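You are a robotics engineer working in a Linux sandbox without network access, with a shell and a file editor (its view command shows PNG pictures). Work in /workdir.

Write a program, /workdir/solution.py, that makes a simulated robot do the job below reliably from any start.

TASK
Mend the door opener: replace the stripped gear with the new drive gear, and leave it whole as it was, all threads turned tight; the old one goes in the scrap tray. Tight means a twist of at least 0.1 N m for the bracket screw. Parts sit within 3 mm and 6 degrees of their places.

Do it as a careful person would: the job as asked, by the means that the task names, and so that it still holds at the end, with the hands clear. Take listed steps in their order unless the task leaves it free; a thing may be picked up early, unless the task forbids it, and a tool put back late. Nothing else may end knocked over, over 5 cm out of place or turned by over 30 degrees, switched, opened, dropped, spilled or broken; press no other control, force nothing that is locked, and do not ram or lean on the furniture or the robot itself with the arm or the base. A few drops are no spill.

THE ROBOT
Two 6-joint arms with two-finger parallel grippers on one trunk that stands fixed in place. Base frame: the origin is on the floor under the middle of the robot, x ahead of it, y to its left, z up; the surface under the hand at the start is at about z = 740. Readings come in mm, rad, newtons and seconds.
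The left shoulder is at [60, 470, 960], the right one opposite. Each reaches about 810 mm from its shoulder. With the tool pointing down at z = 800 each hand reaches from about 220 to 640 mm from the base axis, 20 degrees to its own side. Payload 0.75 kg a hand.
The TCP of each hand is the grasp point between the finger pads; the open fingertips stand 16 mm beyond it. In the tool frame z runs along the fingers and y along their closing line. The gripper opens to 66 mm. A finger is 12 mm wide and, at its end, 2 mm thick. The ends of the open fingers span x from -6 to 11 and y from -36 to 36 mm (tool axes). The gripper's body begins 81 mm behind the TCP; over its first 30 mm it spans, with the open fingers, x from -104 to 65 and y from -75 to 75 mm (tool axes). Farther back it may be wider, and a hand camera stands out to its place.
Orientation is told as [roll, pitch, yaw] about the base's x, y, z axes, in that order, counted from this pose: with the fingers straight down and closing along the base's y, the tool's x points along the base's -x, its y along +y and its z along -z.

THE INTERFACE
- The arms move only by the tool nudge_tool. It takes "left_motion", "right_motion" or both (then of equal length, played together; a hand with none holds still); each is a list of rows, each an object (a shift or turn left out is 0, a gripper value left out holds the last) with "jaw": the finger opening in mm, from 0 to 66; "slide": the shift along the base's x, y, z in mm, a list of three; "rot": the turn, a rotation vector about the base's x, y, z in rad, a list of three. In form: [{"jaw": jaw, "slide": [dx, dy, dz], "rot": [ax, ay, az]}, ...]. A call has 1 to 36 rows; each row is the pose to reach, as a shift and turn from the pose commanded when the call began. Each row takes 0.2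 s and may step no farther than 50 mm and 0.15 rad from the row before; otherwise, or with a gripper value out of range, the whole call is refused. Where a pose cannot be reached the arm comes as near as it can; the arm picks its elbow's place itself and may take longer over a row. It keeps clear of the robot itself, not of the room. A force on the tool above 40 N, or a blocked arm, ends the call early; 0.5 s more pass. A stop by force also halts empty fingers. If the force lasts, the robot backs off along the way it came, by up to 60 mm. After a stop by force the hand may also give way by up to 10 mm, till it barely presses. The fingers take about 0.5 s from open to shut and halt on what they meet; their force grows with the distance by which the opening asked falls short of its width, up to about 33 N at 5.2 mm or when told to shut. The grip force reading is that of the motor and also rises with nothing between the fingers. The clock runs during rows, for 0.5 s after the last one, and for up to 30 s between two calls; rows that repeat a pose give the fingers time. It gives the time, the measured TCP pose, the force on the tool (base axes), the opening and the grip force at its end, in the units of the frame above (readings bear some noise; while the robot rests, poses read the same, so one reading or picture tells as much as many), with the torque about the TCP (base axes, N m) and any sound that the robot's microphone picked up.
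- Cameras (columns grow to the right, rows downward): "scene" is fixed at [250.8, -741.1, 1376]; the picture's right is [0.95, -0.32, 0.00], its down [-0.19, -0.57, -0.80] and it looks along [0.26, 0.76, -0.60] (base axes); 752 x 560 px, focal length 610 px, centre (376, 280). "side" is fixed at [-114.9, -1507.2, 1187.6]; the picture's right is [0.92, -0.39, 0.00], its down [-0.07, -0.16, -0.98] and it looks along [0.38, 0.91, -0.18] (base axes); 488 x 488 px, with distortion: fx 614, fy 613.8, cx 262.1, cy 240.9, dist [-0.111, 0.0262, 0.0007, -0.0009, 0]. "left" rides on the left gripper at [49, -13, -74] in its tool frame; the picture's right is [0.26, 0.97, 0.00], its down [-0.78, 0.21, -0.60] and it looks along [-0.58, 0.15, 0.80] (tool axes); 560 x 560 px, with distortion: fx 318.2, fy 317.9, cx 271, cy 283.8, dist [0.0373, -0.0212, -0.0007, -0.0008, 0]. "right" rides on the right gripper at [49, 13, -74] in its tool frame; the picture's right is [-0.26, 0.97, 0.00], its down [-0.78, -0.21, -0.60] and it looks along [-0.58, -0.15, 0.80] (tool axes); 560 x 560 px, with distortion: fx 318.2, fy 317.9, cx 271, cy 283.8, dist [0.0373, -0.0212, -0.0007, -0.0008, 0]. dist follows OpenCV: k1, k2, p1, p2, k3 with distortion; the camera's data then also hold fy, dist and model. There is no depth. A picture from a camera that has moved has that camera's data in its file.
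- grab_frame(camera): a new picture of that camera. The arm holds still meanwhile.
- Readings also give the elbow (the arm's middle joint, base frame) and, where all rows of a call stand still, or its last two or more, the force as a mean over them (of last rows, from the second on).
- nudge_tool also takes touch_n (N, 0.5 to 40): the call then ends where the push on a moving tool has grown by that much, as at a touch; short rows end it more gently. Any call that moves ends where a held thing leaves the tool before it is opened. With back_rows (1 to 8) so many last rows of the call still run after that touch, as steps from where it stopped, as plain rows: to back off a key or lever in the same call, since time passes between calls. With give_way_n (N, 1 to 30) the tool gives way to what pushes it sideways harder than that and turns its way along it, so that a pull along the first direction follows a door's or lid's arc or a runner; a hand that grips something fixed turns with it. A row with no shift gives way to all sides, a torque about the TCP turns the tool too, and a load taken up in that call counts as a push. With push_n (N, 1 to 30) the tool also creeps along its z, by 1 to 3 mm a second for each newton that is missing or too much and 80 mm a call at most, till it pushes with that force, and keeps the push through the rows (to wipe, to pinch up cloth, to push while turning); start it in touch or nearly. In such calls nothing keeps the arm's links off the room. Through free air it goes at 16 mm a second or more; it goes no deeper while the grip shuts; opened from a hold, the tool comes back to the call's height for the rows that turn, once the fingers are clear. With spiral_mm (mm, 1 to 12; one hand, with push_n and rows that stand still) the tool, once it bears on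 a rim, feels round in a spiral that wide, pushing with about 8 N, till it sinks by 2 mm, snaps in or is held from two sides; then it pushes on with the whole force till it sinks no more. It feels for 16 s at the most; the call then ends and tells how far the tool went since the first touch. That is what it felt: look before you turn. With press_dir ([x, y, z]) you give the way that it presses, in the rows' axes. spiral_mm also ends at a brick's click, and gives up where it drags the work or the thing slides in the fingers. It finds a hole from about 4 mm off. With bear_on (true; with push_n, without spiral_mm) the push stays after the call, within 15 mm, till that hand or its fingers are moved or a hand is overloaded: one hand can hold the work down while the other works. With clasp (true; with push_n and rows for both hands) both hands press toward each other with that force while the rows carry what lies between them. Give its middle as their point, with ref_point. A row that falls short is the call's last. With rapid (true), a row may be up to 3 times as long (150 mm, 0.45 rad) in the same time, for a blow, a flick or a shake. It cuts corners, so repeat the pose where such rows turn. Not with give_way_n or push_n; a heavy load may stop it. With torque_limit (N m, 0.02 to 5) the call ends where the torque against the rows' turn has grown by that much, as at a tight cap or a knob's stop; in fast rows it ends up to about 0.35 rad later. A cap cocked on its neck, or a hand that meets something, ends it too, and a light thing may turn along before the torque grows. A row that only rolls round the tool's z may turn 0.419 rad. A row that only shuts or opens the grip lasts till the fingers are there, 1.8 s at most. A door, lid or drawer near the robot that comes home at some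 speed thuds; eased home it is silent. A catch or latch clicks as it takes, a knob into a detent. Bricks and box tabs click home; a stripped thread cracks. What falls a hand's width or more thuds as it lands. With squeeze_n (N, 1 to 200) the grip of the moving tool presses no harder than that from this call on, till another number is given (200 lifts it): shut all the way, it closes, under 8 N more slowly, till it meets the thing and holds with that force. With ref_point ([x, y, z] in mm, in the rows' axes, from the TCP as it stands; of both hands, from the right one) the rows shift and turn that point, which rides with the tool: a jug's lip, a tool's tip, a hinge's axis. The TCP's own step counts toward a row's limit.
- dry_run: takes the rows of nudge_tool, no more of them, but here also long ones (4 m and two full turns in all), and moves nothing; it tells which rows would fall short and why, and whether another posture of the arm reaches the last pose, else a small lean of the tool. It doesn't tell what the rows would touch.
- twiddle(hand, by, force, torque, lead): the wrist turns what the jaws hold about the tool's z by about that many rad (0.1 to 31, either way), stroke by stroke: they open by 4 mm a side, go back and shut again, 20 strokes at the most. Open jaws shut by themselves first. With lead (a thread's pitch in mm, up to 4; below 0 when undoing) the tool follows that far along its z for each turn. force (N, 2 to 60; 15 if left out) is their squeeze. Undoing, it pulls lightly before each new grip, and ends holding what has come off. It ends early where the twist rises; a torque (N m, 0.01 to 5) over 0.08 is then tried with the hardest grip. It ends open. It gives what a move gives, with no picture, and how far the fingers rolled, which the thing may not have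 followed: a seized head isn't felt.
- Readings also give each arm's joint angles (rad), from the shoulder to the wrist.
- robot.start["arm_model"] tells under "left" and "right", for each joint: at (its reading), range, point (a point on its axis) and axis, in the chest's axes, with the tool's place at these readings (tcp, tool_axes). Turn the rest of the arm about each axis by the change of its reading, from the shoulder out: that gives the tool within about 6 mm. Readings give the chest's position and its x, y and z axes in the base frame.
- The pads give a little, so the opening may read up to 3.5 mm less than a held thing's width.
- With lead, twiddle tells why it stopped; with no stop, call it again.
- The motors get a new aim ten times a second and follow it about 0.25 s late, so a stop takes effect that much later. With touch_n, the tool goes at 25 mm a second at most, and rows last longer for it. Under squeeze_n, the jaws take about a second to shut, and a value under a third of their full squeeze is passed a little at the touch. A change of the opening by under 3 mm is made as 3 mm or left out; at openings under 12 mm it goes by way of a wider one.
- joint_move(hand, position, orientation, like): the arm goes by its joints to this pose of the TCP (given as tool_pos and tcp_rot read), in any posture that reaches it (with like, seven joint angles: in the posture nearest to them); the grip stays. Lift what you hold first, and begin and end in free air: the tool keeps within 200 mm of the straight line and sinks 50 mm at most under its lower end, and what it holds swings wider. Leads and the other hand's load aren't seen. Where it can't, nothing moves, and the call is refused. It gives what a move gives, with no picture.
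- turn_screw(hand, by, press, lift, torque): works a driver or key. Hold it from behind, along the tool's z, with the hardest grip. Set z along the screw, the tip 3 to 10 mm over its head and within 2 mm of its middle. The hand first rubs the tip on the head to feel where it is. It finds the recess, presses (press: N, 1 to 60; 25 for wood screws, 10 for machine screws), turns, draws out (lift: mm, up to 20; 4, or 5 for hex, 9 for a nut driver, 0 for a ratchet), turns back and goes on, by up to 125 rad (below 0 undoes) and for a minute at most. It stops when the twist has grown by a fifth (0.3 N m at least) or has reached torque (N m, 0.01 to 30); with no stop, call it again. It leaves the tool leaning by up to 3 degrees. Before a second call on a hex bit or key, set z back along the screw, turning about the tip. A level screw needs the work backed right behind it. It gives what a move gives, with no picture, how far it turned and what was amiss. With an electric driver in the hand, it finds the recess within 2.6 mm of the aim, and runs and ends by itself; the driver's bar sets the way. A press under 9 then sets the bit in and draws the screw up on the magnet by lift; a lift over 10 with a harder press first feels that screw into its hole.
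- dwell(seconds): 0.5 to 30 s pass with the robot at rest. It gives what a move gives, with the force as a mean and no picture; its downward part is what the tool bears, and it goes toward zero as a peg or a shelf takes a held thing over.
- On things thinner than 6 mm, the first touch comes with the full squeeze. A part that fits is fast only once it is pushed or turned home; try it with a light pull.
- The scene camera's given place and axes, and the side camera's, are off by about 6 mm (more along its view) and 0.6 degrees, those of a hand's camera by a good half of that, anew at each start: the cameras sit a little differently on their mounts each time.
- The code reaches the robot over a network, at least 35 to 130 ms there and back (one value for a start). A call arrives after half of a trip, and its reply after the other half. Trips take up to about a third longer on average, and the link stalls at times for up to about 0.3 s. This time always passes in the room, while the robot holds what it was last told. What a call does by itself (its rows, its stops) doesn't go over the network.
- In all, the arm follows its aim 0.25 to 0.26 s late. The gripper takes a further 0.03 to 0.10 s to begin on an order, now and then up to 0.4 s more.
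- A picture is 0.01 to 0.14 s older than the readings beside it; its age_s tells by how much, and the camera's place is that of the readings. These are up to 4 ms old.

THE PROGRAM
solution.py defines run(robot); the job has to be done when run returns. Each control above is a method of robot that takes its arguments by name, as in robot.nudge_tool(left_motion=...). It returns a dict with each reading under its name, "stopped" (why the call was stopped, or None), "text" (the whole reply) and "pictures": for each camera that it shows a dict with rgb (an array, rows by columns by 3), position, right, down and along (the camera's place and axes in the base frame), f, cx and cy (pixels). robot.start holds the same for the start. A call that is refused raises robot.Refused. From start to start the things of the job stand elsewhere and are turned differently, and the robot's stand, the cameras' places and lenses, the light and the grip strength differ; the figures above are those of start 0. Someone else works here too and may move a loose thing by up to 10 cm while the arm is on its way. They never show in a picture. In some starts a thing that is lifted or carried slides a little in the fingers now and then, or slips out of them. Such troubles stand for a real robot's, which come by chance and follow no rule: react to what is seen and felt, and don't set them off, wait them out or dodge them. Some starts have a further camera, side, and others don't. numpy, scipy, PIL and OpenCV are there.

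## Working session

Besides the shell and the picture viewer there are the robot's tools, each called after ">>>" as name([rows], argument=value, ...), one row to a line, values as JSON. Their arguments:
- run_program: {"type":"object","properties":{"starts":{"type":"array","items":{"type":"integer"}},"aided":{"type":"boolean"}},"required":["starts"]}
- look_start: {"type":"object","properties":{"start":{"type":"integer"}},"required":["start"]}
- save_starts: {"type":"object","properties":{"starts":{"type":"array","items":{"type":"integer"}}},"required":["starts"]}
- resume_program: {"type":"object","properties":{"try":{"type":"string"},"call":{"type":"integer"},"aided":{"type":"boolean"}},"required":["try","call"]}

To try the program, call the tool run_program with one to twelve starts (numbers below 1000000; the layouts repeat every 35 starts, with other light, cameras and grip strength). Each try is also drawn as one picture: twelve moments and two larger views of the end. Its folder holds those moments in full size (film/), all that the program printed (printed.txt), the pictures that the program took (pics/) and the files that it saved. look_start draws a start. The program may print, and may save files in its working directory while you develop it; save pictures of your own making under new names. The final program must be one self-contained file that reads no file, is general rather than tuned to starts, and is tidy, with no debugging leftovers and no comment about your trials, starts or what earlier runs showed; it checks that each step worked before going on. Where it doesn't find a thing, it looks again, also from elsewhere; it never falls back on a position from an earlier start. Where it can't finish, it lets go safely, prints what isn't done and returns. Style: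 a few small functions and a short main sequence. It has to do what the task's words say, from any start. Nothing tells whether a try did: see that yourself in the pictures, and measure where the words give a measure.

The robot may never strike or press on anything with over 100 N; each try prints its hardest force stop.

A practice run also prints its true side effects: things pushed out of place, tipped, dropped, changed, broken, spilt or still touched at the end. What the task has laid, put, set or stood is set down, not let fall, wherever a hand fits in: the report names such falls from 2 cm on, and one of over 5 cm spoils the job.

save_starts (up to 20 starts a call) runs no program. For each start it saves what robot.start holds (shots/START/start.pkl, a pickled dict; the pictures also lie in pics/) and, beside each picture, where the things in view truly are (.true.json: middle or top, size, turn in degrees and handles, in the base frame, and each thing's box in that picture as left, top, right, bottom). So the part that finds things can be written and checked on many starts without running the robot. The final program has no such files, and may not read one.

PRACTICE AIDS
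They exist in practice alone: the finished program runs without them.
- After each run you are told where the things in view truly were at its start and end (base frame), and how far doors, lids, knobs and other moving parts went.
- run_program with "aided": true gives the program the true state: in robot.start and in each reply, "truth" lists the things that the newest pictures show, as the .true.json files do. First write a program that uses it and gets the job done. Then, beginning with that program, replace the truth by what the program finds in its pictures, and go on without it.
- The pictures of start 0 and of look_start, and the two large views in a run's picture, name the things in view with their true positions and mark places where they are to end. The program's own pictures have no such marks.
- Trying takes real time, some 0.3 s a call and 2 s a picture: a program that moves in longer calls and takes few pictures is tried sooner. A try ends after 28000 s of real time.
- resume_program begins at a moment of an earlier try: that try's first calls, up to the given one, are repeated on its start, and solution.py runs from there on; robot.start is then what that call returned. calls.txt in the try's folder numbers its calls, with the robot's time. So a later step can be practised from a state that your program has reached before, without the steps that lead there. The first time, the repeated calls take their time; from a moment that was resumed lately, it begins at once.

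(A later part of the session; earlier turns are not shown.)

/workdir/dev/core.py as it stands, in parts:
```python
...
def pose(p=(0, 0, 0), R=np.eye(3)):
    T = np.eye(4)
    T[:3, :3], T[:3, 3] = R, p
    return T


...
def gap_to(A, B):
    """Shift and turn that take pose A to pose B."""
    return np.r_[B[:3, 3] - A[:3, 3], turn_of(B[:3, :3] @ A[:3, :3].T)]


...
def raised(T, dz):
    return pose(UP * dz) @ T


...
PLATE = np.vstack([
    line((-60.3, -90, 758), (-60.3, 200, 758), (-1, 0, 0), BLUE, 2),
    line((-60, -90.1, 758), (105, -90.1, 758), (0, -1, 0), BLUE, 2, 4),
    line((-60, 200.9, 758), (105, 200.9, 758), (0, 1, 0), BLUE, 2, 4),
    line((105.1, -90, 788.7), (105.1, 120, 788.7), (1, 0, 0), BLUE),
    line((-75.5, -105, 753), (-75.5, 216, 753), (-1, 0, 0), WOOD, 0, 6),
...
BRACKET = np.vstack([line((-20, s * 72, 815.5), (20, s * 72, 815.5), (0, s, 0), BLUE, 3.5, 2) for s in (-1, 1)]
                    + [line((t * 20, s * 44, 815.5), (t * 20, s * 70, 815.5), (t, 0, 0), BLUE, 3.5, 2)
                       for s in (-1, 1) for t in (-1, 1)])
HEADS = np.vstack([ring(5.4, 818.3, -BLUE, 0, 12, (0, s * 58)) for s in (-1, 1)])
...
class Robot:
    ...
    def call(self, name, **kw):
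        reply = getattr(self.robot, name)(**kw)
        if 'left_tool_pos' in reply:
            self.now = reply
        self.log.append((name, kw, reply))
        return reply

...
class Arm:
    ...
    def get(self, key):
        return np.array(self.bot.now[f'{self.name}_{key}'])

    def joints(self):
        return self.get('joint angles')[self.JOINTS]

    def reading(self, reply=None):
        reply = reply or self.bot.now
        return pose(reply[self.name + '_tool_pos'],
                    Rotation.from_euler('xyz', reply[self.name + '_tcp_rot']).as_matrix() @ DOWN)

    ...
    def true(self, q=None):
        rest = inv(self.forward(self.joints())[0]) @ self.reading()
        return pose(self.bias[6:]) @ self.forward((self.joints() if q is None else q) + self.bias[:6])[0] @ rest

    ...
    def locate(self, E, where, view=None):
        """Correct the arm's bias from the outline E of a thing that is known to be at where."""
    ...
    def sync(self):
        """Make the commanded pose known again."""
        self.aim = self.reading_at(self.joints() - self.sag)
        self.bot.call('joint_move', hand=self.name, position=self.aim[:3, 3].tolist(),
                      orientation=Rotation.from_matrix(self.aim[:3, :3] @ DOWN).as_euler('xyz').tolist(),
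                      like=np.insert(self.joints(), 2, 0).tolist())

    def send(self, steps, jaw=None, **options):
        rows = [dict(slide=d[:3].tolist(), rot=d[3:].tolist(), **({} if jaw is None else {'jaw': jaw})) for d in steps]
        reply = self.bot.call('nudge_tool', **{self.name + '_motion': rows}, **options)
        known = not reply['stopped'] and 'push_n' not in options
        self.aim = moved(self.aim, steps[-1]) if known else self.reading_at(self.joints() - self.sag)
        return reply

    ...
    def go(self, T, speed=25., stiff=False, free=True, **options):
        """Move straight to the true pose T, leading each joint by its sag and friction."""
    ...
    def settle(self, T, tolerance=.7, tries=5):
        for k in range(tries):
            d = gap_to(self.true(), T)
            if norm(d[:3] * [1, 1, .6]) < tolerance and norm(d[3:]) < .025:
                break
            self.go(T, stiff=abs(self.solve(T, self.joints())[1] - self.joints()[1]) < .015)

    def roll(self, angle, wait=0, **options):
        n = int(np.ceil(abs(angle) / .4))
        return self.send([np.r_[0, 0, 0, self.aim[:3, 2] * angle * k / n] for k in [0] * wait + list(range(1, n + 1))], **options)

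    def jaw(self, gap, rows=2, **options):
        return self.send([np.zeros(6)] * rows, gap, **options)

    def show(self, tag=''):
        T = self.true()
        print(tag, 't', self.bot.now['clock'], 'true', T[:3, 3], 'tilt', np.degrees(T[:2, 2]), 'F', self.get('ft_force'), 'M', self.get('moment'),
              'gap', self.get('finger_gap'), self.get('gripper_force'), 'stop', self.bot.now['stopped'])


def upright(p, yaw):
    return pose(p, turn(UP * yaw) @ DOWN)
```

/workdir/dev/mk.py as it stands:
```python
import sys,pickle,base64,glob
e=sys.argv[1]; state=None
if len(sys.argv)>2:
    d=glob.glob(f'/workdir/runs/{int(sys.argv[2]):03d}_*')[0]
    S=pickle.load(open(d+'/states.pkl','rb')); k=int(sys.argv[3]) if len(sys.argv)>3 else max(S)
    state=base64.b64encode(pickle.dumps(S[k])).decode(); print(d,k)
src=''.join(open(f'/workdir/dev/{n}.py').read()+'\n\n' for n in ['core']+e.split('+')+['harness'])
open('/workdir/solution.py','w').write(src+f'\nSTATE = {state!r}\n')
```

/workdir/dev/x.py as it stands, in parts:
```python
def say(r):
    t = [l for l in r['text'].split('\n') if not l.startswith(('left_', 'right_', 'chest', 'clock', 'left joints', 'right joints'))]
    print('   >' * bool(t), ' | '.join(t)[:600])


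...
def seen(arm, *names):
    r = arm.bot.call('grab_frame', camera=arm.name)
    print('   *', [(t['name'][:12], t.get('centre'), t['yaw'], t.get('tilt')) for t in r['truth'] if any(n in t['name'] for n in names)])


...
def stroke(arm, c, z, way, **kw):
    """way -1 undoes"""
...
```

>>> resume_program(try="013_start5", call=61, aided=true)

```text
start 5: the program ran to its end; ended at 248 s after 72 calls; force stops 0; side effects: opn bridge is still touched; opn screw1 is still touched; picture: runs/015_start5/film.png
truly, at the start (base frame, mm): new drive gear middle [399.0, 272.0, 755.0], turned -113.0 degrees; bearing bracket middle [400.0, -40.0, 818.0], turned -90.0 degrees; chain sprocket middle [400.0, -40.0, 833.0], turned -90.0 degrees; bracket screw middle [400.0, 18.0, 811.0], turned -90.0 degrees; bracket screw middle [400.0, -98.0, 811.0], turned -90.0 degrees; shaft cap middle [400.0, -40.0, 851.0], turned -90.0 degrees; stripped gear middle [400.0, -40.0, 789.0], turned -90.0 degrees; scrap tray inside top [538.0, -281.0, 744.0], turned -7.0 degrees; cross screwdriver middle [424.0, -335.0, 848.0], turned -105.0 degrees; screw block middle [418.0, -272.0, 775.0], turned -87.0 degrees; scrap tray middle [538.0, -281.0, 754.0], turned -97.0 degrees
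truly, at the end (base frame, mm): new drive gear middle [399.0, 272.0, 755.0], turned -113.0 degrees; bearing bracket middle [400.0, -40.0, 818.0], turned -90.0 degrees; chain sprocket middle [400.0, -40.0, 833.0], turned -92.0 degrees; bracket screw middle [400.0, -98.0, 817.0], turned 119.0 degrees; shaft cap middle [305.0, -61.0, 748.0], turned -91.0 degrees; stripped gear middle [400.0, -40.0, 789.0], turned -90.0 degrees; scrap tray inside top [538.0, -281.0, 744.0], turned -7.0 degrees; screw block middle [418.0, -272.0, 775.0], turned -87.0 degrees; cross screwdriver middle [424.0, -335.0, 848.0], turned -105.0 degrees; scrap tray middle [538.0, -281.0, 754.0], turned -97.0 degrees; leaflet middle [774.0, -42.0, 873.0], turned -91.0 degrees
racket scre', [400.0, -98.0, 816.0], 146.0, 0)]
## call 73 
[  0.7    1.29 843.44] [  0.51   0.89 832.23] [ 0.5 -0.3  5.9] [  0.7    0.75 832.94] [-0.1 -0.2  6.6] M 0.0 gap 9.8 None  
   * [('bracket scre', [400.0, 18.0, 811.0], -89.0, 0), ('bracket scre', [400.0, -98.0, 816.0], 104.0, 0)]
## call 79 
[  0.95   1.29 843.46] [  1.03   0.5  832.14] [1.1 0.6 5.4] [  0.95   0.96 832.63] [-0.6 -0.1  6.4] M -0.01 gap 9.8 None  
   * [('bracket scre', [400.0, 18.0, 811.0], -89.0, 0), ('bracket scre', [400.0, -98.0, 817.0], 64.0, 1)]
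## call 85 
[  1.68   1.18 844.54] [  1.1    1.   832.33] [0.5 0.  6.6] [  1.42   1.48 832.3 ] [-1.  -0.5  6.9] M 0.04 gap 9.9 None  
   * [('bracket scre', [400.0, 18.0, 811.0], -89.0, 0), ('bracket scre', [400.0, -98.0, 817.0], 29.0, 1)]
## call 91 
[ -1.43   1.89 842.18] [ -0.18   1.19 832.11] [-0.7 -0.2  7.8] [  1.42   1.17 832.31] [0.1 0.2 5.3] M -0.04 gap 9.8 None  
   * [('bracket scre', [400.0, 18.0, 811.0], -89.0, 0), ('bracket scre', [400.0, -98.0, 817.0], 1.0, 2)]
## call 97 
[  0.61   2.37 842.96] [  0.43   1.46 832.11] [1.5 1.  6.6] [  0.82   1.29 832.41] [0.3 1.5 6.9] M -0.05 gap 9.6 None  
   * [('bracket scre', [400.0, 18.0, 811.0], -89.0, 0), ('bracket scre', [400.0, -98.0, 817.0], -42.0, 1)]
## call 103 
[ -0.72   2.16 842.28] [ -0.23   0.29 831.96] [-4.8 -6.9  6.4] [  0.11   0.79 831.97] [-1.7 -1.1  6.8] M -0.01 gap 9.6 None  
   * [('bracket scre', [400.0, 18.0, 811.0], -89.0, 0), ('bracket scre', [400.0, -98.0, 817.0], -79.0, 1)]
## call 109 
[ -0.67   2.47 842.84] [ -0.57   1.39 832.12] [0.8 1.4 7.5] [  0.7    0.89 832.18] [0.8 1.6 6.3] M -0.08 gap 9.8 None  
   * [('bracket scre', [400.0, 18.0, 811.0], -89.0, 0), ('bracket scre', [400.0, -98.0, 817.0], -121.0, 1)]
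## call 115 
[  0.91   1.2  841.86] [  0.27   0.59 832.06] [-4.1 -4.4  4.2] [  0.82   0.79 832.06] [1.1 2.1 7.6] M -0.04 gap 9.6 None  
   * [('bracket scre', [400.0, 18.0, 811.0], -89.0, 0), ('bracket scre', [400.0, -98.0, 817.0], -166.0, 1)]
## call 121 
[ -0.9    1.8  841.28] [ -1.09   0.71 832.16] [-2.6 -1.8  7.5] [  0.14   0.79 832.25] [1.9 1.6 9.7] M -0.07 gap 9.8 None  
   * [('bracket scre', [400.0, 18.0, 811.0], -89.0, 0), ('bracket scre', [400.0, -98.0, 817.0], 157.0, 2)]
## call 127 
[  0.9    2.77 845.33] [ -0.4    0.99 832.25] [-0.7  0.1  6.7] [  0.74   1.   832.26] [-3.5 -4.1  6.3] M -0.02 gap 9.9 None  
   * [('bracket scre', [400.0, 18.0, 811.0], -89.0, 0), ('bracket scre', [400.0, -98.0, 817.0], 119.0, 1)]
## call 133 
## call 133 end
```

```bash
cd /workdir; head -24 $(ls -d runs/* | tail -1)/printed.txt
```

```text
[  1.35   1.76 842.75] [  0.49   0.39 832.25] [0.3 1.1 5.4] [  0.42   0.57 832.97] [-0.5  0.3 11.3] M 0.01 gap 9.6 None  
   * [('bracket scre', [400.0, 18.0, 811.0], -89.0, 0), ('bracket scre', [400.0, -98.0, 815.0], -172.0, 0)]
## call 67 
[  0.44   1.28 841.47] [  0.72   0.9  832.16] [-0.5 -1.4  6. ] [  0.92   0.96 832.94] [ 1.9  1.8 10.9] M 0.0 gap 9.8 None  
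   * [('bracket scre', [400.0, 18.0, 811.0], -89.0, 0), ('bracket scre', [400.0, -98.0, 816.0], 146.0, 0)]
## call 73 
[  0.7    1.29 843.44] [  0.51   0.89 832.23] [ 0.5 -0.3  5.9] [  0.7    0.75 832.94] [-0.1 -0.2  6.6] M 0.0 gap 9.8 None  
   * [('bracket scre', [400.0, 18.0, 811.0], -89.0, 0), ('bracket scre', [400.0, -98.0, 816.0], 104.0, 0)]
## call 79 
[  0.95   1.29 843.46] [  1.03   0.5  832.14] [1.1 0.6 5.4] [  0.95   0.96 832.63] [-0.6 -0.1  6.4] M -0.01 gap 9.8 None  
   * [('bracket scre', [400.0, 18.0, 811.0], -89.0, 0), ('bracket scre', [400.0, -98.0, 817.0], 64.0, 1)]
## call 85 
[  1.68   1.18 844.54] [  1.1    1.   832.33] [0.5 0.  6.6] [  1.42   1.48 832.3 ] [-1.  -0.5  6.9] M 0.04 gap 9.9 None  
   * [('bracket scre', [400.0, 18.0, 811.0], -89.0, 0), ('bracket scre', [400.0, -98.0, 817.0], 29.0, 1)]
## call 91 
[ -1.43   1.89 842.18] [ -0.18   1.19 832.11] [-0.7 -0.2  7.8] [  1.42   1.17 832.31] [0.1 0.2 5.3] M -0.04 gap 9.8 None  
   * [('bracket scre', [400.0, 18.0, 811.0], -89.0, 0), ('bracket scre', [400.0, -98.0, 817.0], 1.0, 2)]
## call 97 
[  0.61   2.37 842.96] [  0.43   1.46 832.11] [1.5 1.  6.6] [  0.82   1.29 832.41] [0.3 1.5 6.9] M -0.05 gap 9.6 None  
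   * [('bracket scre', [400.0, 18.0, 811.0], -89.0, 0), ('bracket scre', [400.0, -98.0, 817.0], -42.0, 1)]
## call 103 
[ -0.72   2.16 842.28] [ -0.23   0.29 831.96] [-4.8 -6.9  6.4] [  0.11   0.79 831.97] [-1.7 -1.1  6.8] M -0.01 gap 9.6 None  
   * [('bracket scre', [400.0, 18.0, 811.0], -89.0, 0), ('bracket scre', [400.0, -98.0, 817.0], -79.0, 1)]
## call 109 
```

```bash
cd /workdir/dev; cat > e12.py <<'E'
def main(bot, L, R):
    c = np.array([400., -98, 0])
    for k in range(12):
        stroke(R, c, 833.5, 1)
        seen(R, 'bracket screw')
E
python3 mk.py x+e12 15
```

```text
/workdir/runs/015_start5 133
```

>>> resume_program(try="015_start5", call=133, aided=true)

```text
start 5: the program ran to its end; ended at 382 s after 72 calls; force stops 0; side effects: opn bridge is still touched; opn screw1 is still touched; picture: runs/016_start5/film.png
truly, at the start (base frame, mm): new drive gear middle [399.0, 272.0, 755.0], turned -113.0 degrees; bearing bracket middle [400.0, -40.0, 818.0], turned -90.0 degrees; chain sprocket middle [400.0, -40.0, 833.0], turned -90.0 degrees; bracket screw middle [400.0, 18.0, 811.0], turned -90.0 degrees; bracket screw middle [400.0, -98.0, 811.0], turned -90.0 degrees; shaft cap middle [400.0, -40.0, 851.0], turned -90.0 degrees; stripped gear middle [400.0, -40.0, 789.0], turned -90.0 degrees; scrap tray inside top [538.0, -281.0, 744.0], turned -7.0 degrees; cross screwdriver middle [424.0, -335.0, 848.0], turned -105.0 degrees; screw block middle [418.0, -272.0, 775.0], turned -87.0 degrees; scrap tray middle [538.0, -281.0, 754.0], turned -97.0 degrees
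truly, at the end (base frame, mm): new drive gear middle [399.0, 272.0, 755.0], turned -113.0 degrees; bearing bracket middle [400.0, -40.0, 818.0], turned -90.0 degrees; chain sprocket middle [400.0, -40.0, 833.0], turned -92.0 degrees; bracket screw middle [400.0, -98.0, 811.0], turned 88.0 degrees; shaft cap middle [305.0, -61.0, 748.0], turned -91.0 degrees; stripped gear middle [400.0, -40.0, 789.0], turned -90.0 degrees; scrap tray inside top [538.0, -281.0, 744.0], turned -7.0 degrees; screw block middle [418.0, -272.0, 775.0], turned -87.0 degrees; cross screwdriver middle [424.0, -335.0, 848.0], turned -105.0 degrees; scrap tray middle [538.0, -281.0, 754.0], turned -97.0 degrees; leaflet middle [774.0, -42.0, 873.0], turned -91.0 degrees
 [ -0.02  -0.19 832.11] [-2.  -2.5  8. ] M 0.08 gap 9.8 None  
   * [('bracket scre', [400.0, 18.0, 811.0], -89.0, 0), ('bracket scre', [400.0, -98.0, 814.0], -70.0, 0)]
[ -0.14   1.36 842.71] [ -0.1    0.87 832.31] [0.1 0.7 1.9] [  0.39   0.8  832.16] [-1.3 -0.3  6. ] M 0.02 gap 9.8 None  
   * [('bracket scre', [400.0, 18.0, 811.0], -89.0, 0), ('bracket scre', [400.0, -98.0, 813.0], -31.0, 0)]
[  1.04   0.45 842.9 ] [  0.21   1.   833.24] [0.1 0.6 3.3] [  0.2    0.7  832.17] [-1.1 -1.   5.1] M 0.02 gap 9.8 None  
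   * [('bracket scre', [400.0, 18.0, 811.0], -89.0, 0), ('bracket scre', [400.0, -98.0, 812.0], 8.0, 0)]
[  1.14   2.3  844.75] [  0.01   1.37 832.33] [1.1 0.3 1.4] [  0.17   0.29 832.27] [-2.7 -2.4  4.9] M 0.16 gap 9.6 None  
   * [('bracket scre', [400.0, 18.0, 811.0], -89.0, 0), ('bracket scre', [400.0, -98.0, 811.0], 93.0, 0)]
[  0.62   0.53 843.4 ] [ -0.21   0.27 832.27] [-2.2 -3.6  5. ] [ -3.8    7.67 832.57] [-2.5 -3.1 -0.4] M -0.03 gap 0.0 stopped in row 17 (right hand): the held thing left the tool; the commanded pose is now the measured one    > stopped in row 17 (right hand): the held thing left the tool; the commanded pose is now the measured one
   * [('bracket scre', [400.0, 18.0, 811.0], -89.0, 0)]
[ -0.06  -2.07 842.34] [ -0.45  -0.69 832.3 ] [-0.8 -1.1  1.6] [ -3.89  -6.38 832.49] [-3.6 -4.5  1.1] M -0.06 gap 0.0 stopped in row 12 (right hand): the held thing left the tool; the commanded pose is now the measured one    > stopped in row 12 (right hand): the held thing left the tool; the commanded pose is now the measured one
   * [('bracket scre', [400.0, 18.0, 811.0], -89.0, 0)]
[  0.22   2.96 841.83] [ -0.3    1.86 832.12] [ 0.7  2.8 10.6] [  4.69  -7.02 832.32] [-3.  -3.3 -0.7] M -0.01 gap 0.0 stopped in row 9 (right hand): the held thing left the tool; the commanded pose is now the measured one    > stopped in row 9 (right hand): the held thing left the tool; the commanded pose is now the measured one
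   * [('bracket scre', [400.0, 18.0, 811.0], -89.0, 0)]
[ -0.52   0.44 841.3 ] [ -0.86  -0.81 832.17] [-1.  -0.1  6.1] [ -0.01  -0.41 832.06] [-0.1 -0.7  9.6] M 0.11 gap 9.6 None  
   * [('bracket scre', [400.0, 18.0, 811.0], -89.0, 0), ('bracket scre', [400.0, -98.0, 811.0], 88.0, 0)]
[  0.3    1.43 842.85] [ -0.28   0.14 832.27] [-1.7 -1.2  7.2] [ -0.19  -0.48 832.34] [ 0.   0.5 10.2] M 0.06 gap 9.8 None  
   * [('bracket scre', [400.0, 18.0, 811.0], -89.0, 0), ('bracket scre', [400.0, -98.0, 811.0], 88.0, 0)]
## call 205 end
```

```bash
cd /workdir; head -8 $(ls -d runs/* | tail -1)/printed.txt
```

```text
[ -0.02  -0.2  839.42] [  0.5    0.59 832.62] [-0.1 -0.7  2. ] [  0.4    0.7  832.16] [2.6 2.4 9.7] M 0.11 gap 9.8 None  
   * [('bracket scre', [400.0, 18.0, 811.0], -89.0, 0), ('bracket scre', [400.0, -98.0, 816.0], 162.0, 0)]
[  1.58   2.54 846.9 ] [  0.15   0.31 832.72] [-0.7 -0.5  2.5] [  0.38   0.59 832.07] [-3.3 -2.7  5.3] M 0.1 gap 9.8 None  
   * [('bracket scre', [400.0, 18.0, 811.0], -89.0, 0), ('bracket scre', [400.0, -98.0, 815.0], -157.0, 0)]
[  1.48   1.93 843.37] [  0.51   1.25 832.2 ] [0.9 1.8 1.8] [  0.55   1.19 832.06] [0.5 0.8 5.4] M 0.05 gap 9.8 None  
   * [('bracket scre', [400.0, 18.0, 811.0], -89.0, 0), ('bracket scre', [400.0, -98.0, 814.0], -114.0, 0)]
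[ -0.24  -0.02 841.73] [ -0.59  -0.69 832.45] [ 0.2 -0.4  5.7] [ -0.02  -0.19 832.11] [-2.  -2.5  8. ] M 0.08 gap 9.8 None  
   * [('bracket scre', [400.0, 18.0, 811.0], -89.0, 0), ('bracket scre', [400.0, -98.0, 814.0], -70.0, 0)]
```

```bash
cd /workdir/dev; cat > e12.py <<'E'
def main(bot, L, R):
    c = np.array([400., -98, 0])
    x = R.true()[:3, 0]
    R.jaw(21, 1); R.go(upright(c + [0, 0, 843], np.arctan2(-x[1], -x[0])))
    R.roll(-1.5 - R.joints()[5]); x = R.true()[:3, 0]
    R.go(upright(c + [0, 0, 833.5], np.arctan2(-x[1], -x[0])), speed=5, free=False); R.show()
    R.jaw(0, 3)
    for k in range(44):
        r = R.send([np.r_[0, 0, 0, R.aim[:3, 2] * (.07 if k > 8 else .12)]] * 2)
        t = [t['yaw'] for t in bot.call('grab_frame', camera='right')['truth'] if t['name'] == 'bracket screw' and t['centre'][1] < -50] if k % 2 else ''
        print(k, 'q6 %.3f lag %.3f' % (R.joints()[5], gap_to(R.reading(), R.aim)[3:] @ R.aim[:3, 2]), 'M', R.get('moment') @ R.reading()[:3, 2].round(), 'Fz', R.get('ft_force')[2], R.get('finger_gap'), (R.true()[:3, 3] - c).round(1), t)
        if r['stopped']: break
E
python3 mk.py x+e12 16 175
```

```text
/workdir/runs/016_start5 175
```

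>>> resume_program(try="016_start5", call=175, aided=true)

```text
start 5: the program ran to its end; ended at 376 s after 59 calls; force stops 0; side effects: none; picture: runs/017_start5/film.png
truly, at the start (base frame, mm): new drive gear middle [399.0, 272.0, 755.0], turned -113.0 degrees; bearing bracket middle [400.0, -40.0, 818.0], turned -90.0 degrees; chain sprocket middle [400.0, -40.0, 833.0], turned -90.0 degrees; bracket screw middle [400.0, 18.0, 811.0], turned -90.0 degrees; bracket screw middle [400.0, -98.0, 811.0], turned -90.0 degrees; shaft cap middle [400.0, -40.0, 851.0], turned -90.0 degrees; stripped gear middle [400.0, -40.0, 789.0], turned -90.0 degrees; scrap tray inside top [538.0, -281.0, 744.0], turned -7.0 degrees; cross screwdriver middle [424.0, -335.0, 848.0], turned -105.0 degrees; screw block middle [418.0, -272.0, 775.0], turned -87.0 degrees; scrap tray middle [538.0, -281.0, 754.0], turned -97.0 degrees
truly, at the end (base frame, mm): new drive gear middle [399.0, 272.0, 755.0], turned -113.0 degrees; bearing bracket middle [400.0, -40.0, 818.0], turned -90.0 degrees; chain sprocket middle [400.0, -40.0, 833.0], turned -92.0 degrees; bracket screw middle [400.0, -98.0, 811.0], turned 88.0 degrees; shaft cap middle [305.0, -61.0, 748.0], turned -91.0 degrees; stripped gear middle [400.0, -40.0, 789.0], turned -90.0 degrees; scrap tray inside top [538.0, -281.0, 744.0], turned -7.0 degrees; screw block middle [418.0, -272.0, 775.0], turned -87.0 degrees; cross screwdriver middle [424.0, -335.0, 848.0], turned -105.0 degrees; scrap tray middle [538.0, -281.0, 754.0], turned -97.0 degrees; leaflet middle [774.0, -42.0, 873.0], turned -91.0 degrees
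 t 334.7 true [399.98 -98.35 832.16] tilt [0.35 0.01] F [-1.4 -2.2  2.9] M [-0.1   0.1   0.02] gap 20.5 0.1 stop None
0 q6 -1.391 lag 0.010 M -0.09 Fz 4.3 9.6 [  0.3   0.1 832.1] 
1 q6 -1.265 lag 0.005 M 0.01 Fz 3.2 9.6 [ -0.1   0.6 832.3] [92.0]
2 q6 -1.148 lag 0.008 M -0.05 Fz 3.6 9.5 [  0.1   0.5 832.3] 
3 q6 -1.033 lag 0.013 M -0.12 Fz 4.6 9.8 [  0.2   0.2 832.3] [92.0]
4 q6 -0.916 lag 0.014 M -0.12 Fz 5.0 9.6 [  0.3   0.3 832.3] 
5 q6 -0.794 lag 0.012 M -0.1 Fz 4.5 9.8 [  0.2   0.2 832.3] [92.0]
6 q6 -0.674 lag 0.011 M -0.13 Fz 6.5 9.6 [  0.1   0.2 832.3] 
7 q6 -0.555 lag 0.013 M -0.11 Fz 5.7 9.8 [ -0.    0.2 832.3] [91.0]
8 q6 -0.435 lag 0.013 M -0.1 Fz 3.8 9.6 [ -0.    0.3 832.3] 
9 q6 -0.365 lag 0.010 M -0.12 Fz 4.0 9.5 [ -0.    0.2 832.3] [91.0]
10 q6 -0.293 lag 0.011 M -0.1 Fz 5.0 9.6 [ -0.    0.3 832.3] 
11 q6 -0.225 lag 0.013 M -0.11 Fz 6.9 9.6 [ -0.    0.3 832.3] [91.0]
12 q6 -0.154 lag 0.012 M -0.16 Fz 4.1 9.6 [ -0.2   0.2 832.3] 
13 q6 -0.086 lag 0.012 M -0.1 Fz 4.8 9.6 [ -0.1   0.3 832.3] [90.0]
14 q6 -0.014 lag 0.010 M -0.06 Fz 4.7 9.8 [ -0.2   0.3 832.3] 
15 q6 0.052 lag 0.014 M -0.14 Fz 3.6 9.8 [ -0.2   0.3 832.3] [90.0]
16 q6 0.120 lag 0.014 M -0.09 Fz 3.6 9.6 [  0.1   0.2 832.2] 
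17 q6 0.190 lag 0.014 M -0.1 Fz 4.8 9.6 [  0.1   0.3 832.2] [90.0]
18 q6 0.269 lag 0.008 M -0.09 Fz 3.6 9.6 [  0.    0.3 832.2] 
19 q6 0.333 lag 0.013 M -0.1 Fz 3.5 9.6 [  0.    0.3 832.2] [90.0]
20 q6 0.400 lag 0.013 M -0.14 Fz 7.3 9.5 [ -0.1   0.3 832.2] 
21 q6 0.473 lag 0.012 M -0.06 Fz 4.3 9.6 [ -0.3   0.4 832.2] [90.0]
22 q6 0.543 lag 0.011 M -0.08 Fz 5.3 9.6 [ -0.4   0.4 832.2] 
23 q6 0.611 lag 0.012 M -0.08 Fz 5.2 9.8 [ -0.5   0.4 832.2] [89.0]
24 q6 0.677 lag 0.018 M -0.09 Fz 3.7 9.6 [ -1.    0.2 832.2] 
25 q6 0.752 lag 0.013 M -0.11 Fz 3.1 9.8 [ -1.3   0.3 832.3] [89.0]
26 q6 0.824 lag 0.011 M -0.08 Fz 7.8 9.6 [ -1.6   0.4 832.3] 
27 q6 0.888 lag 0.017 M -0.08 Fz 2.8 9.6 [ -2.    0.5 832.3] [89.0]
28 q6 0.969 lag 0.008 M -0.06 Fz 2.8 9.4 [ -2.3   0.9 832.1] 
29 q6 1.030 lag 0.019 M -0.12 Fz 5.4 9.6 [ -2.5   1.2 832.1] [89.0]
30 q6 1.103 lag 0.014 M -0.04 Fz 6.8 9.5 [ -2.8   1.4 832.2] 
31 q6 1.171 lag 0.019 M -0.11 Fz 10.0 9.5 [ -3.    1.7 832.1] [89.0]
32 q6 1.246 lag 0.015 M -0.09 Fz 2.1 9.2 [ -3.2   2.1 832.4] 
33 q6 1.314 lag 0.016 M -0.1 Fz 4.0 9.1 [ -3.4   2.4 832.4] [88.0]
34 q6 1.389 lag 0.011 M -0.06 Fz 3.1 8.6 [ -3.9   2.8 832.2] 
35 q6 1.457 lag -0.003 M 0.03 Fz -1.1 0.0 [ -6.7   5.7 832.3] [88.0]
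## call 234 end
```

```bash
cd /workdir; head -24 $(ls -d runs/* | tail -1)/printed.txt
```

```text
 t 334.7 true [399.98 -98.35 832.16] tilt [0.35 0.01] F [-1.4 -2.2  2.9] M [-0.1   0.1   0.02] gap 20.5 0.1 stop None
0 q6 -1.391 lag 0.010 M -0.09 Fz 4.3 9.6 [  0.3   0.1 832.1] 
1 q6 -1.265 lag 0.005 M 0.01 Fz 3.2 9.6 [ -0.1   0.6 832.3] [92.0]
2 q6 -1.148 lag 0.008 M -0.05 Fz 3.6 9.5 [  0.1   0.5 832.3] 
3 q6 -1.033 lag 0.013 M -0.12 Fz 4.6 9.8 [  0.2   0.2 832.3] [92.0]
4 q6 -0.916 lag 0.014 M -0.12 Fz 5.0 9.6 [  0.3   0.3 832.3] 
5 q6 -0.794 lag 0.012 M -0.1 Fz 4.5 9.8 [  0.2   0.2 832.3] [92.0]
6 q6 -0.674 lag 0.011 M -0.13 Fz 6.5 9.6 [  0.1   0.2 832.3] 
7 q6 -0.555 lag 0.013 M -0.11 Fz 5.7 9.8 [ -0.    0.2 832.3] [91.0]
8 q6 -0.435 lag 0.013 M -0.1 Fz 3.8 9.6 [ -0.    0.3 832.3] 
9 q6 -0.365 lag 0.010 M -0.12 Fz 4.0 9.5 [ -0.    0.2 832.3] [91.0]
10 q6 -0.293 lag 0.011 M -0.1 Fz 5.0 9.6 [ -0.    0.3 832.3] 
11 q6 -0.225 lag 0.013 M -0.11 Fz 6.9 9.6 [ -0.    0.3 832.3] [91.0]
12 q6 -0.154 lag 0.012 M -0.16 Fz 4.1 9.6 [ -0.2   0.2 832.3] 
13 q6 -0.086 lag 0.012 M -0.1 Fz 4.8 9.6 [ -0.1   0.3 832.3] [90.0]
14 q6 -0.014 lag 0.010 M -0.06 Fz 4.7 9.8 [ -0.2   0.3 832.3] 
15 q6 0.052 lag 0.014 M -0.14 Fz 3.6 9.8 [ -0.2   0.3 832.3] [90.0]
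16 q6 0.120 lag 0.014 M -0.09 Fz 3.6 9.6 [  0.1   0.2 832.2] 
17 q6 0.190 lag 0.014 M -0.1 Fz 4.8 9.6 [  0.1   0.3 832.2] [90.0]
18 q6 0.269 lag 0.008 M -0.09 Fz 3.6 9.6 [  0.    0.3 832.2] 
19 q6 0.333 lag 0.013 M -0.1 Fz 3.5 9.6 [  0.    0.3 832.2] [90.0]
20 q6 0.400 lag 0.013 M -0.14 Fz 7.3 9.5 [ -0.1   0.3 832.2] 
21 q6 0.473 lag 0.012 M -0.06 Fz 4.3 9.6 [ -0.3   0.4 832.2] [90.0]
22 q6 0.543 lag 0.011 M -0.08 Fz 5.3 9.6 [ -0.4   0.4 832.2] 
```

```bash
cd /workdir/dev; cat > e12.py <<'E'
def main(bot, L, R):
    c = np.array([400., -98, 0])
    def at(h):
        x = R.true()[:3, 0]
        return upright(c + [0, 0, h], np.arctan2(-x[1], -x[0]))
    def yaw():
        return [t['yaw'] for t in bot.call('grab_frame', camera='right')['truth'] if t['name'] == 'bracket screw' and t['centre'][1] < -50]
    R.jaw(21, 1); R.go(at(845)); R.roll(-1 - R.joints()[5])
    for s in (1, -1):
        m = []
        for k in range(10):
            R.send([np.r_[0, 0, 0, R.aim[:3, 2] * .07 * s]] * 2); m.append((R.get('moment') @ R.reading()[:3, 2], gap_to(R.reading(), R.aim)[3:] @ R.aim[:3, 2]))
        print('free', s, np.mean(m, 0).round(4).tolist(), np.std(m, 0).round(4).tolist())
    for lim in (.2, .15, .12, .1, .08, .06):
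        R.go(at(833.5), speed=5, free=False); R.jaw(0, 3); q = R.joints()[5]; z = R.true()[2, 3]
        r = R.send([np.r_[0, 0, 0, R.aim[:3, 2] * .1 * k] for k in range(1, 11)], torque_limit=lim)
        print(lim, 'z %.1f' % z, 'rolled %.2f' % (R.joints()[5] - q), R.get('moment')[2], R.get('finger_gap'), yaw(), r['stopped'])
        R.jaw(21, 1); R.go(at(845)); R.sync(); R.roll(-1 - R.joints()[5])
    R.go(at(833.5), speed=5, free=False)
    r = bot.call('twiddle', hand='right', by=2., force=60, lead=.8, torque=.15); say(r); R.show(); print(yaw())
E
python3 mk.py x+e12 16 175
```

```text
/workdir/runs/016_start5 175
```

>>> resume_program(try="016_start5", call=175, aided=true)

```text
start 5: the program ran to its end; ended at 431 s after 74 calls; force stops 0; side effects: none; picture: runs/018_start5/film.png
truly, at the start (base frame, mm): new drive gear middle [399.0, 272.0, 755.0], turned -113.0 degrees; bearing bracket middle [400.0, -40.0, 818.0], turned -90.0 degrees; chain sprocket middle [400.0, -40.0, 833.0], turned -90.0 degrees; bracket screw middle [400.0, 18.0, 811.0], turned -90.0 degrees; bracket screw middle [400.0, -98.0, 811.0], turned -90.0 degrees; shaft cap middle [400.0, -40.0, 851.0], turned -90.0 degrees; stripped gear middle [400.0, -40.0, 789.0], turned -90.0 degrees; scrap tray inside top [538.0, -281.0, 744.0], turned -7.0 degrees; cross screwdriver middle [424.0, -335.0, 848.0], turned -105.0 degrees; screw block middle [418.0, -272.0, 775.0], turned -87.0 degrees; scrap tray middle [538.0, -281.0, 754.0], turned -97.0 degrees
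truly, at the end (base frame, mm): new drive gear middle [399.0, 272.0, 755.0], turned -113.0 degrees; bearing bracket middle [400.0, -40.0, 818.0], turned -90.0 degrees; chain sprocket middle [400.0, -40.0, 833.0], turned -92.0 degrees; bracket screw middle [400.0, -98.0, 811.0], turned 86.0 degrees; shaft cap middle [305.0, -61.0, 748.0], turned -91.0 degrees; stripped gear middle [400.0, -40.0, 789.0], turned -90.0 degrees; scrap tray inside top [538.0, -281.0, 744.0], turned -7.0 degrees; screw block middle [418.0, -272.0, 775.0], turned -87.0 degrees; cross screwdriver middle [424.0, -335.0, 848.0], turned -105.0 degrees; scrap tray middle [538.0, -281.0, 754.0], turned -97.0 degrees; leaflet middle [774.0, -42.0, 873.0], turned -91.0 degrees
free 1 [-0.0064, 0.0003] [0.0288, 0.0013]
free -1 [-0.001, -0.0041] [0.0353, 0.0029]
0.2 z 833.4 rolled 0.98 0.11 9.4 [88.0] None
0.15 z 832.3 rolled 0.98 0.13 9.8 [88.0] None
0.12 z 832.4 rolled 0.99 0.07 9.6 [87.0] None
0.1 z 833.6 rolled 0.86 -0.02 9.4 [87.0] stopped in row 10 (right hand): the torque grew by the amount asked; the commanded pose is now the measured one
0.08 z 834.8 rolled 0.99 0.06 9.2 [86.0] None
0.06 z 834.5 rolled 0.79 -0.07 9.4 [86.0] stopped in row 10 (right hand): the torque grew by the amount asked; the commanded pose is now the measured one
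   > fingers rolled: 2.007 | strokes: 2
 t 431.0 true [401.39 -97.92 834.02] tilt [0.3  0.27] F [1.8 1.  2.4] M [-0.09  0.04  0.04] gap 16.2 0.1 stop None
[86.0]
## call 249 end
```

```bash
cd /workdir/dev; cat > e12.py <<'E'
def main(bot, L, R):
    for c in (np.array([400., -98, 0]), np.array([400., 18, 0])):
        def at(h):
            x = R.true()[:3, 0]
            return upright(c + [0, 0, h], np.arctan2(-x[1], -x[0]))
        def yaw():
            return [t['yaw'] for t in bot.call('grab_frame', camera='right')['truth'] if t['name'] == 'bracket screw' and abs(t['centre'][1] - c[1]) < 20]
        R.jaw(21, 1); R.go(raised(R.true(), 60)); R.sync(); R.go(at(880)); R.roll(.3 - R.joints()[5])
        R.locate(np.vstack([PLATE, BRACKET, HEADS]), pose([400, -40, 0]))
        R.go(at(845)); R.settle(at(845)); R.go(at(833), speed=5, free=False); R.show(); R.jaw(0, 3); R.show()
        q = R.joints()[5]; print(yaw())
        for k in range(12):
            m = []
            for j in range(3):
                R.send([np.r_[0, 0, 0, R.aim[:3, 2] * -.012]] * 2); m.append(R.get('moment')[2])
            print('%.0f' % np.degrees(R.joints()[5] - q), np.array(m), yaw())
E
python3 mk.py x+e12 18
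```

```text
/workdir/runs/018_start5 249
```

>>> resume_program(try="018_start5", call=249, aided=true)

```text
start 5: the program ran to its end; ended at 432 s after 2 calls; force stops 0; side effects: none; picture: runs/019_start5/film.png
truly, at the start (base frame, mm): new drive gear middle [399.0, 272.0, 755.0], turned -113.0 degrees; bearing bracket middle [400.0, -40.0, 818.0], turned -90.0 degrees; chain sprocket middle [400.0, -40.0, 833.0], turned -90.0 degrees; bracket screw middle [400.0, 18.0, 811.0], turned -90.0 degrees; bracket screw middle [400.0, -98.0, 811.0], turned -90.0 degrees; shaft cap middle [400.0, -40.0, 851.0], turned -90.0 degrees; stripped gear middle [400.0, -40.0, 789.0], turned -90.0 degrees; scrap tray inside top [538.0, -281.0, 744.0], turned -7.0 degrees; cross screwdriver middle [424.0, -335.0, 848.0], turned -105.0 degrees; screw block middle [418.0, -272.0, 775.0], turned -87.0 degrees; scrap tray middle [538.0, -281.0, 754.0], turned -97.0 degrees
truly, at the end (base frame, mm): new drive gear middle [399.0, 272.0, 755.0], turned -113.0 degrees; bearing bracket middle [400.0, -40.0, 818.0], turned -90.0 degrees; chain sprocket middle [400.0, -40.0, 833.0], turned -92.0 degrees; bracket screw middle [400.0, -98.0, 811.0], turned 86.0 degrees; shaft cap middle [305.0, -61.0, 748.0], turned -91.0 degrees; stripped gear middle [400.0, -40.0, 789.0], turned -90.0 degrees; scrap tray inside top [538.0, -281.0, 744.0], turned -7.0 degrees; screw block middle [418.0, -272.0, 775.0], turned -87.0 degrees; cross screwdriver middle [424.0, -335.0, 848.0], turned -105.0 degrees; scrap tray middle [538.0, -281.0, 754.0], turned -97.0 degrees; leaflet middle [774.0, -42.0, 873.0], turned -91.0 degrees
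ent call last):
  File "solution.py", line 512, in run
    main(bot, *arms)
    ~~~~^^^^^^^^^^^^
  File "solution.py", line 472, in main
    R.jaw(21, 1); R.go(raised(R.true(), 60)); R.sync(); R.go(at(880)); R.roll(.3 - R.joints()[5])
                  ~~~~^^^^^^^^^^^^^^^^^^^^^^
  File "solution.py", line 376, in go
    reply = self.send(steps + steps[-1:], **options)
  File "solution.py", line 342, in send
    reply = self.bot.call('nudge_tool', **{self.name + '_motion': rows}, **options)
  File "solution.py", line 508, in call
    return plain(name, **kw)
  File "solution.py", line 219, in call
    reply = getattr(self.robot, name)(**kw)
           ~~~~~~~~~~~~^^
Refused: row 1 steps farther than a row can; nothing moved

## call 250 end
```

```bash
cd /workdir/dev; sed -i 's/^def main(bot, L, R):/def main(bot, L, R):\n    R.aim = R.reading_at(R.joints() - R.sag)/' e12.py; python3 mk.py x+e12 18
```

```text
/workdir/runs/018_start5 249
```

>>> resume_program(try="018_start5", call=249, aided=true)

```text
start 5: the program ran to its end; ended at 540 s after 125 calls; force stops 0; side effects: opn screw0 is still touched; picture: runs/020_start5/film.png
truly, at the start (base frame, mm): new drive gear middle [399.0, 272.0, 755.0], turned -113.0 degrees; bearing bracket middle [400.0, -40.0, 818.0], turned -90.0 degrees; chain sprocket middle [400.0, -40.0, 833.0], turned -90.0 degrees; bracket screw middle [400.0, 18.0, 811.0], turned -90.0 degrees; bracket screw middle [400.0, -98.0, 811.0], turned -90.0 degrees; shaft cap middle [400.0, -40.0, 851.0], turned -90.0 degrees; stripped gear middle [400.0, -40.0, 789.0], turned -90.0 degrees; scrap tray inside top [538.0, -281.0, 744.0], turned -7.0 degrees; cross screwdriver middle [424.0, -335.0, 848.0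], turned -105.0 degrees; screw block middle [418.0, -272.0, 775.0], turned -87.0 degrees; scrap tray middle [538.0, -281.0, 754.0], turned -97.0 degrees
truly, at the end (base frame, mm): new drive gear middle [399.0, 272.0, 755.0], turned -113.0 degrees; bearing bracket middle [400.0, -40.0, 818.0], turned -90.0 degrees; chain sprocket middle [400.0, -40.0, 833.0], turned -92.0 degrees; bracket screw middle [400.0, 18.0, 811.0], turned -66.0 degrees; bracket screw middle [400.0, -98.0, 811.0], turned 86.0 degrees; shaft cap middle [305.0, -61.0, 748.0], turned -91.0 degrees; stripped gear middle [400.0, -40.0, 789.0], turned -90.0 degrees; scrap tray inside top [538.0, -281.0, 744.0], turned -7.0 degrees; screw block middle [418.0, -272.0, 775.0], turned -87.0 degrees; scrap tray middle [538.0, -281.0, 754.0], turned -97.0 degrees; cross screwdriver middle [424.0, -335.0, 848.0], turned -105.0 degrees; leaflet middle [774.0, -42.0, 873.0], turned -91.0 degrees
  locate right d [ 0.12 -0.11 -0.4 ] [-0.04 -0.01 -0.02] good 0.71 sd [0.21 0.18 0.24]
 t 444.9 true [400.58 -97.15 836.44] tilt [0.35 0.47] F [-0.3  1.4  2.9] M [-0.21  0.08  0.01] gap 21.3 0.1 stop None
 t 446.3 true [400.79 -97.55 835.95] tilt [0.36 0.22] F [-2.9 -2.8  4.3] M [0.07 0.05 0.01] gap 0.0 18.4 stop None
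[]
-2 [-0.03 -0.01 -0.05] []
-4 [ 0.01  0.03 -0.06] []
-6 [ 0.01 -0.03  0.04] []
-8 [-0.02 -0.01  0.02] []
-10 [ 0.   -0.09  0.01] []
-12 [-0.09  0.01  0.04] []
-14 [-0.07  0.04 -0.04] []
-17 [-0.02 -0.04 -0.01] []
-18 [-0.04  0.   -0.02] []
-20 [-0.04 -0.03 -0.07] []
-23 [-0.06  0.02 -0.03] []
-25 [-0.07 -0.04 -0.03] []
  locate right d [-1.21 -0.71 -1.19] [ 0.09  0.18 -0.19] good 0.79 sd [0.24 0.23 0.22]
 t 500.2 true [399.25  16.79 830.85] tilt [-0.14 -0.41] F [-5.2 -6.7  0.8] M [-0.02 -0.03  0.02] gap 21.1 0.1 stop None
 t 501.6 true [399.19  17.21 830.84] tilt [-0.21 -0.32] F [2.4 2.3 4.4] M [-0.16  0.08 -0.03] gap 9.6 25.9 stop None
[-89.0]
-1 [-0.07 -0.06 -0.06] [-88.0]
-4 [-0.08 -0.04 -0.06] [-86.0]
-6 [-0.04 -0.01 -0.05] [-84.0]
-8 [-0.05 -0.08 -0.03] [-82.0]
-10 [-0.05 -0.02 -0.07] [-80.0]
-12 [ 0.   -0.01 -0.03] [-78.0]
-14 [-0.04 -0.01 -0.02] [-76.0]
-16 [-0.05 -0.03 -0.02] [-74.0]
-18 [0.   0.02 0.01] [-72.0]
-20 [-0.02 -0.03 -0.02] [-70.0]
-23 [ 0.01 -0.02 -0.04] [-68.0]
-24 [-0.02 -0.04 -0.03] [-66.0]
## call 374 end
```

```bash
cd /workdir/dev; cat > e12.py <<'E'
def main(bot, L, R):
    def at(h):
        x = R.true()[:3, 0]
        return upright(c + [0, 0, h], np.arctan2(-x[1], -x[0]))
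    def yaw():
        return [t['yaw'] for t in bot.call('grab_frame', camera='right')['truth'] if t['name'] == 'bracket screw' and abs(t['centre'][1] - c[1]) < 20]
    def curve(n, step):
        q = R.joints()[5]; print(yaw())
        for k in range(n):
            m = []
            for j in range(6):
                R.send([np.r_[0, 0, 0, R.aim[:3, 2] * step]] * 2); m.append((R.get('moment')[2], gap_to(R.reading(), R.aim)[3:] @ R.aim[:3, 2]))
            print('%.0f' % np.degrees(R.joints()[5] - q), np.mean(m, 0).round(4).tolist(), yaw(), R.get('ft_force')[2])
    c = np.array([400., 18, 0])
    curve(14, .012)
    c = np.array([400., -98, 0])
    R.jaw(21, 1); R.go(raised(R.true(), 60)); R.sync(); R.go(at(880)); R.roll(.3 - R.joints()[5])
    R.locate(np.vstack([PLATE, BRACKET, HEADS]), pose([400, -40, 0]))
    R.go(at(845)); R.settle(at(845)); R.go(at(833), speed=5, free=False); R.settle(at(832.8), 1); R.show(); R.jaw(0, 3); R.show()
    curve(10, -.012)
E
python3 mk.py x+e12 20
```

```text
/workdir/runs/020_start5 374
```

>>> resume_program(try="020_start5", call=374, aided=true)

```text
start 5: the program ran to its end; ended at 628 s after 100 calls; force stops 0; side effects: opn bridge is still touched; picture: runs/021_start5/film.png
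truly, at the start (base frame, mm): new drive gear middle [399.0, 272.0, 755.0], turned -113.0 degrees; bearing bracket middle [400.0, -40.0, 818.0], turned -90.0 degrees; chain sprocket middle [400.0, -40.0, 833.0], turned -90.0 degrees; bracket screw middle [400.0, 18.0, 811.0], turned -90.0 degrees; bracket screw middle [400.0, -98.0, 811.0], turned -90.0 degrees; shaft cap middle [400.0, -40.0, 851.0], turned -90.0 degrees; stripped gear middle [400.0, -40.0, 789.0], turned -90.0 degrees; scrap tray inside top [538.0, -281.0, 744.0], turned -7.0 degrees; cross screwdriver middle [424.0, -335.0, 848.0], turned -105.0 degrees; screw block middle [418.0, -272.0, 775.0], turned -87.0 degrees; scrap tray middle [538.0, -281.0, 754.0], turned -97.0 degrees
truly, at the end (base frame, mm): new drive gear middle [399.0, 272.0, 755.0], turned -113.0 degrees; bearing bracket middle [400.0, -40.0, 818.0], turned -90.0 degrees; chain sprocket middle [400.0, -40.0, 833.0], turned -92.0 degrees; bracket screw middle [400.0, 18.0, 811.0], turned -94.0 degrees; bracket screw middle [400.0, -98.0, 811.0], turned 86.0 degrees; shaft cap middle [305.0, -61.0, 748.0], turned -91.0 degrees; stripped gear middle [400.0, -40.0, 789.0], turned -90.0 degrees; scrap tray inside top [538.0, -281.0, 744.0], turned -7.0 degrees; screw block middle [418.0, -272.0, 775.0], turned -87.0 degrees; scrap tray middle [538.0, -281.0, 754.0], turned -97.0 degrees; cross screwdriver middle [424.0, -335.0, 848.0], turned -105.0 degrees; leaflet middle [774.0, -42.0, 873.0], turned -91.0 degrees
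[-66.0]
3 [0.0217, 0.0059] [-69.0] -0.7
8 [0.0167, 0.0056] [-74.0] 7.4
12 [0.0167, 0.007] [-78.0] 3.0
15 [0.0383, 0.0102] [-81.0] 5.7
20 [0.0467, 0.0099] [-85.0] 5.3
24 [0.065, 0.012] [-88.0] -0.1
28 [0.085, 0.0111] [-90.0] 0.1
32 [0.0583, 0.0093] [-90.0] 5.8
36 [0.065, 0.0102] [-90.0] 6.5
40 [0.075, 0.0101] [-91.0] 6.1
44 [0.0917, 0.0119] [-91.0] 0.7
49 [0.0733, 0.0103] [-92.0] 6.5
53 [0.1183, 0.0129] [-93.0] 6.7
57 [0.1067, 0.0115] [-94.0] 2.4
Traceback (most recent call last):
  File "solution.py", line 516, in run
    main(bot, *arms)
    ~~~~^^^^^^^^^^^^
  File "solution.py", line 481, in main
    R.jaw(21, 1); R.go(raised(R.true(), 60)); R.sync(); R.go(at(880)); R.roll(.3 - R.joints()[5])
                  ~~~~^^^^^^^^^^^^^^^^^^^^^^
  File "solution.py", line 370, in go
    goal = self.solve(moved(now, d * s), last, q[1] if stiff else None)
  File "solution.py", line 351, in solve
    raise RuntimeError('out of reach')
RuntimeError: out of reach

## call 474 end
```

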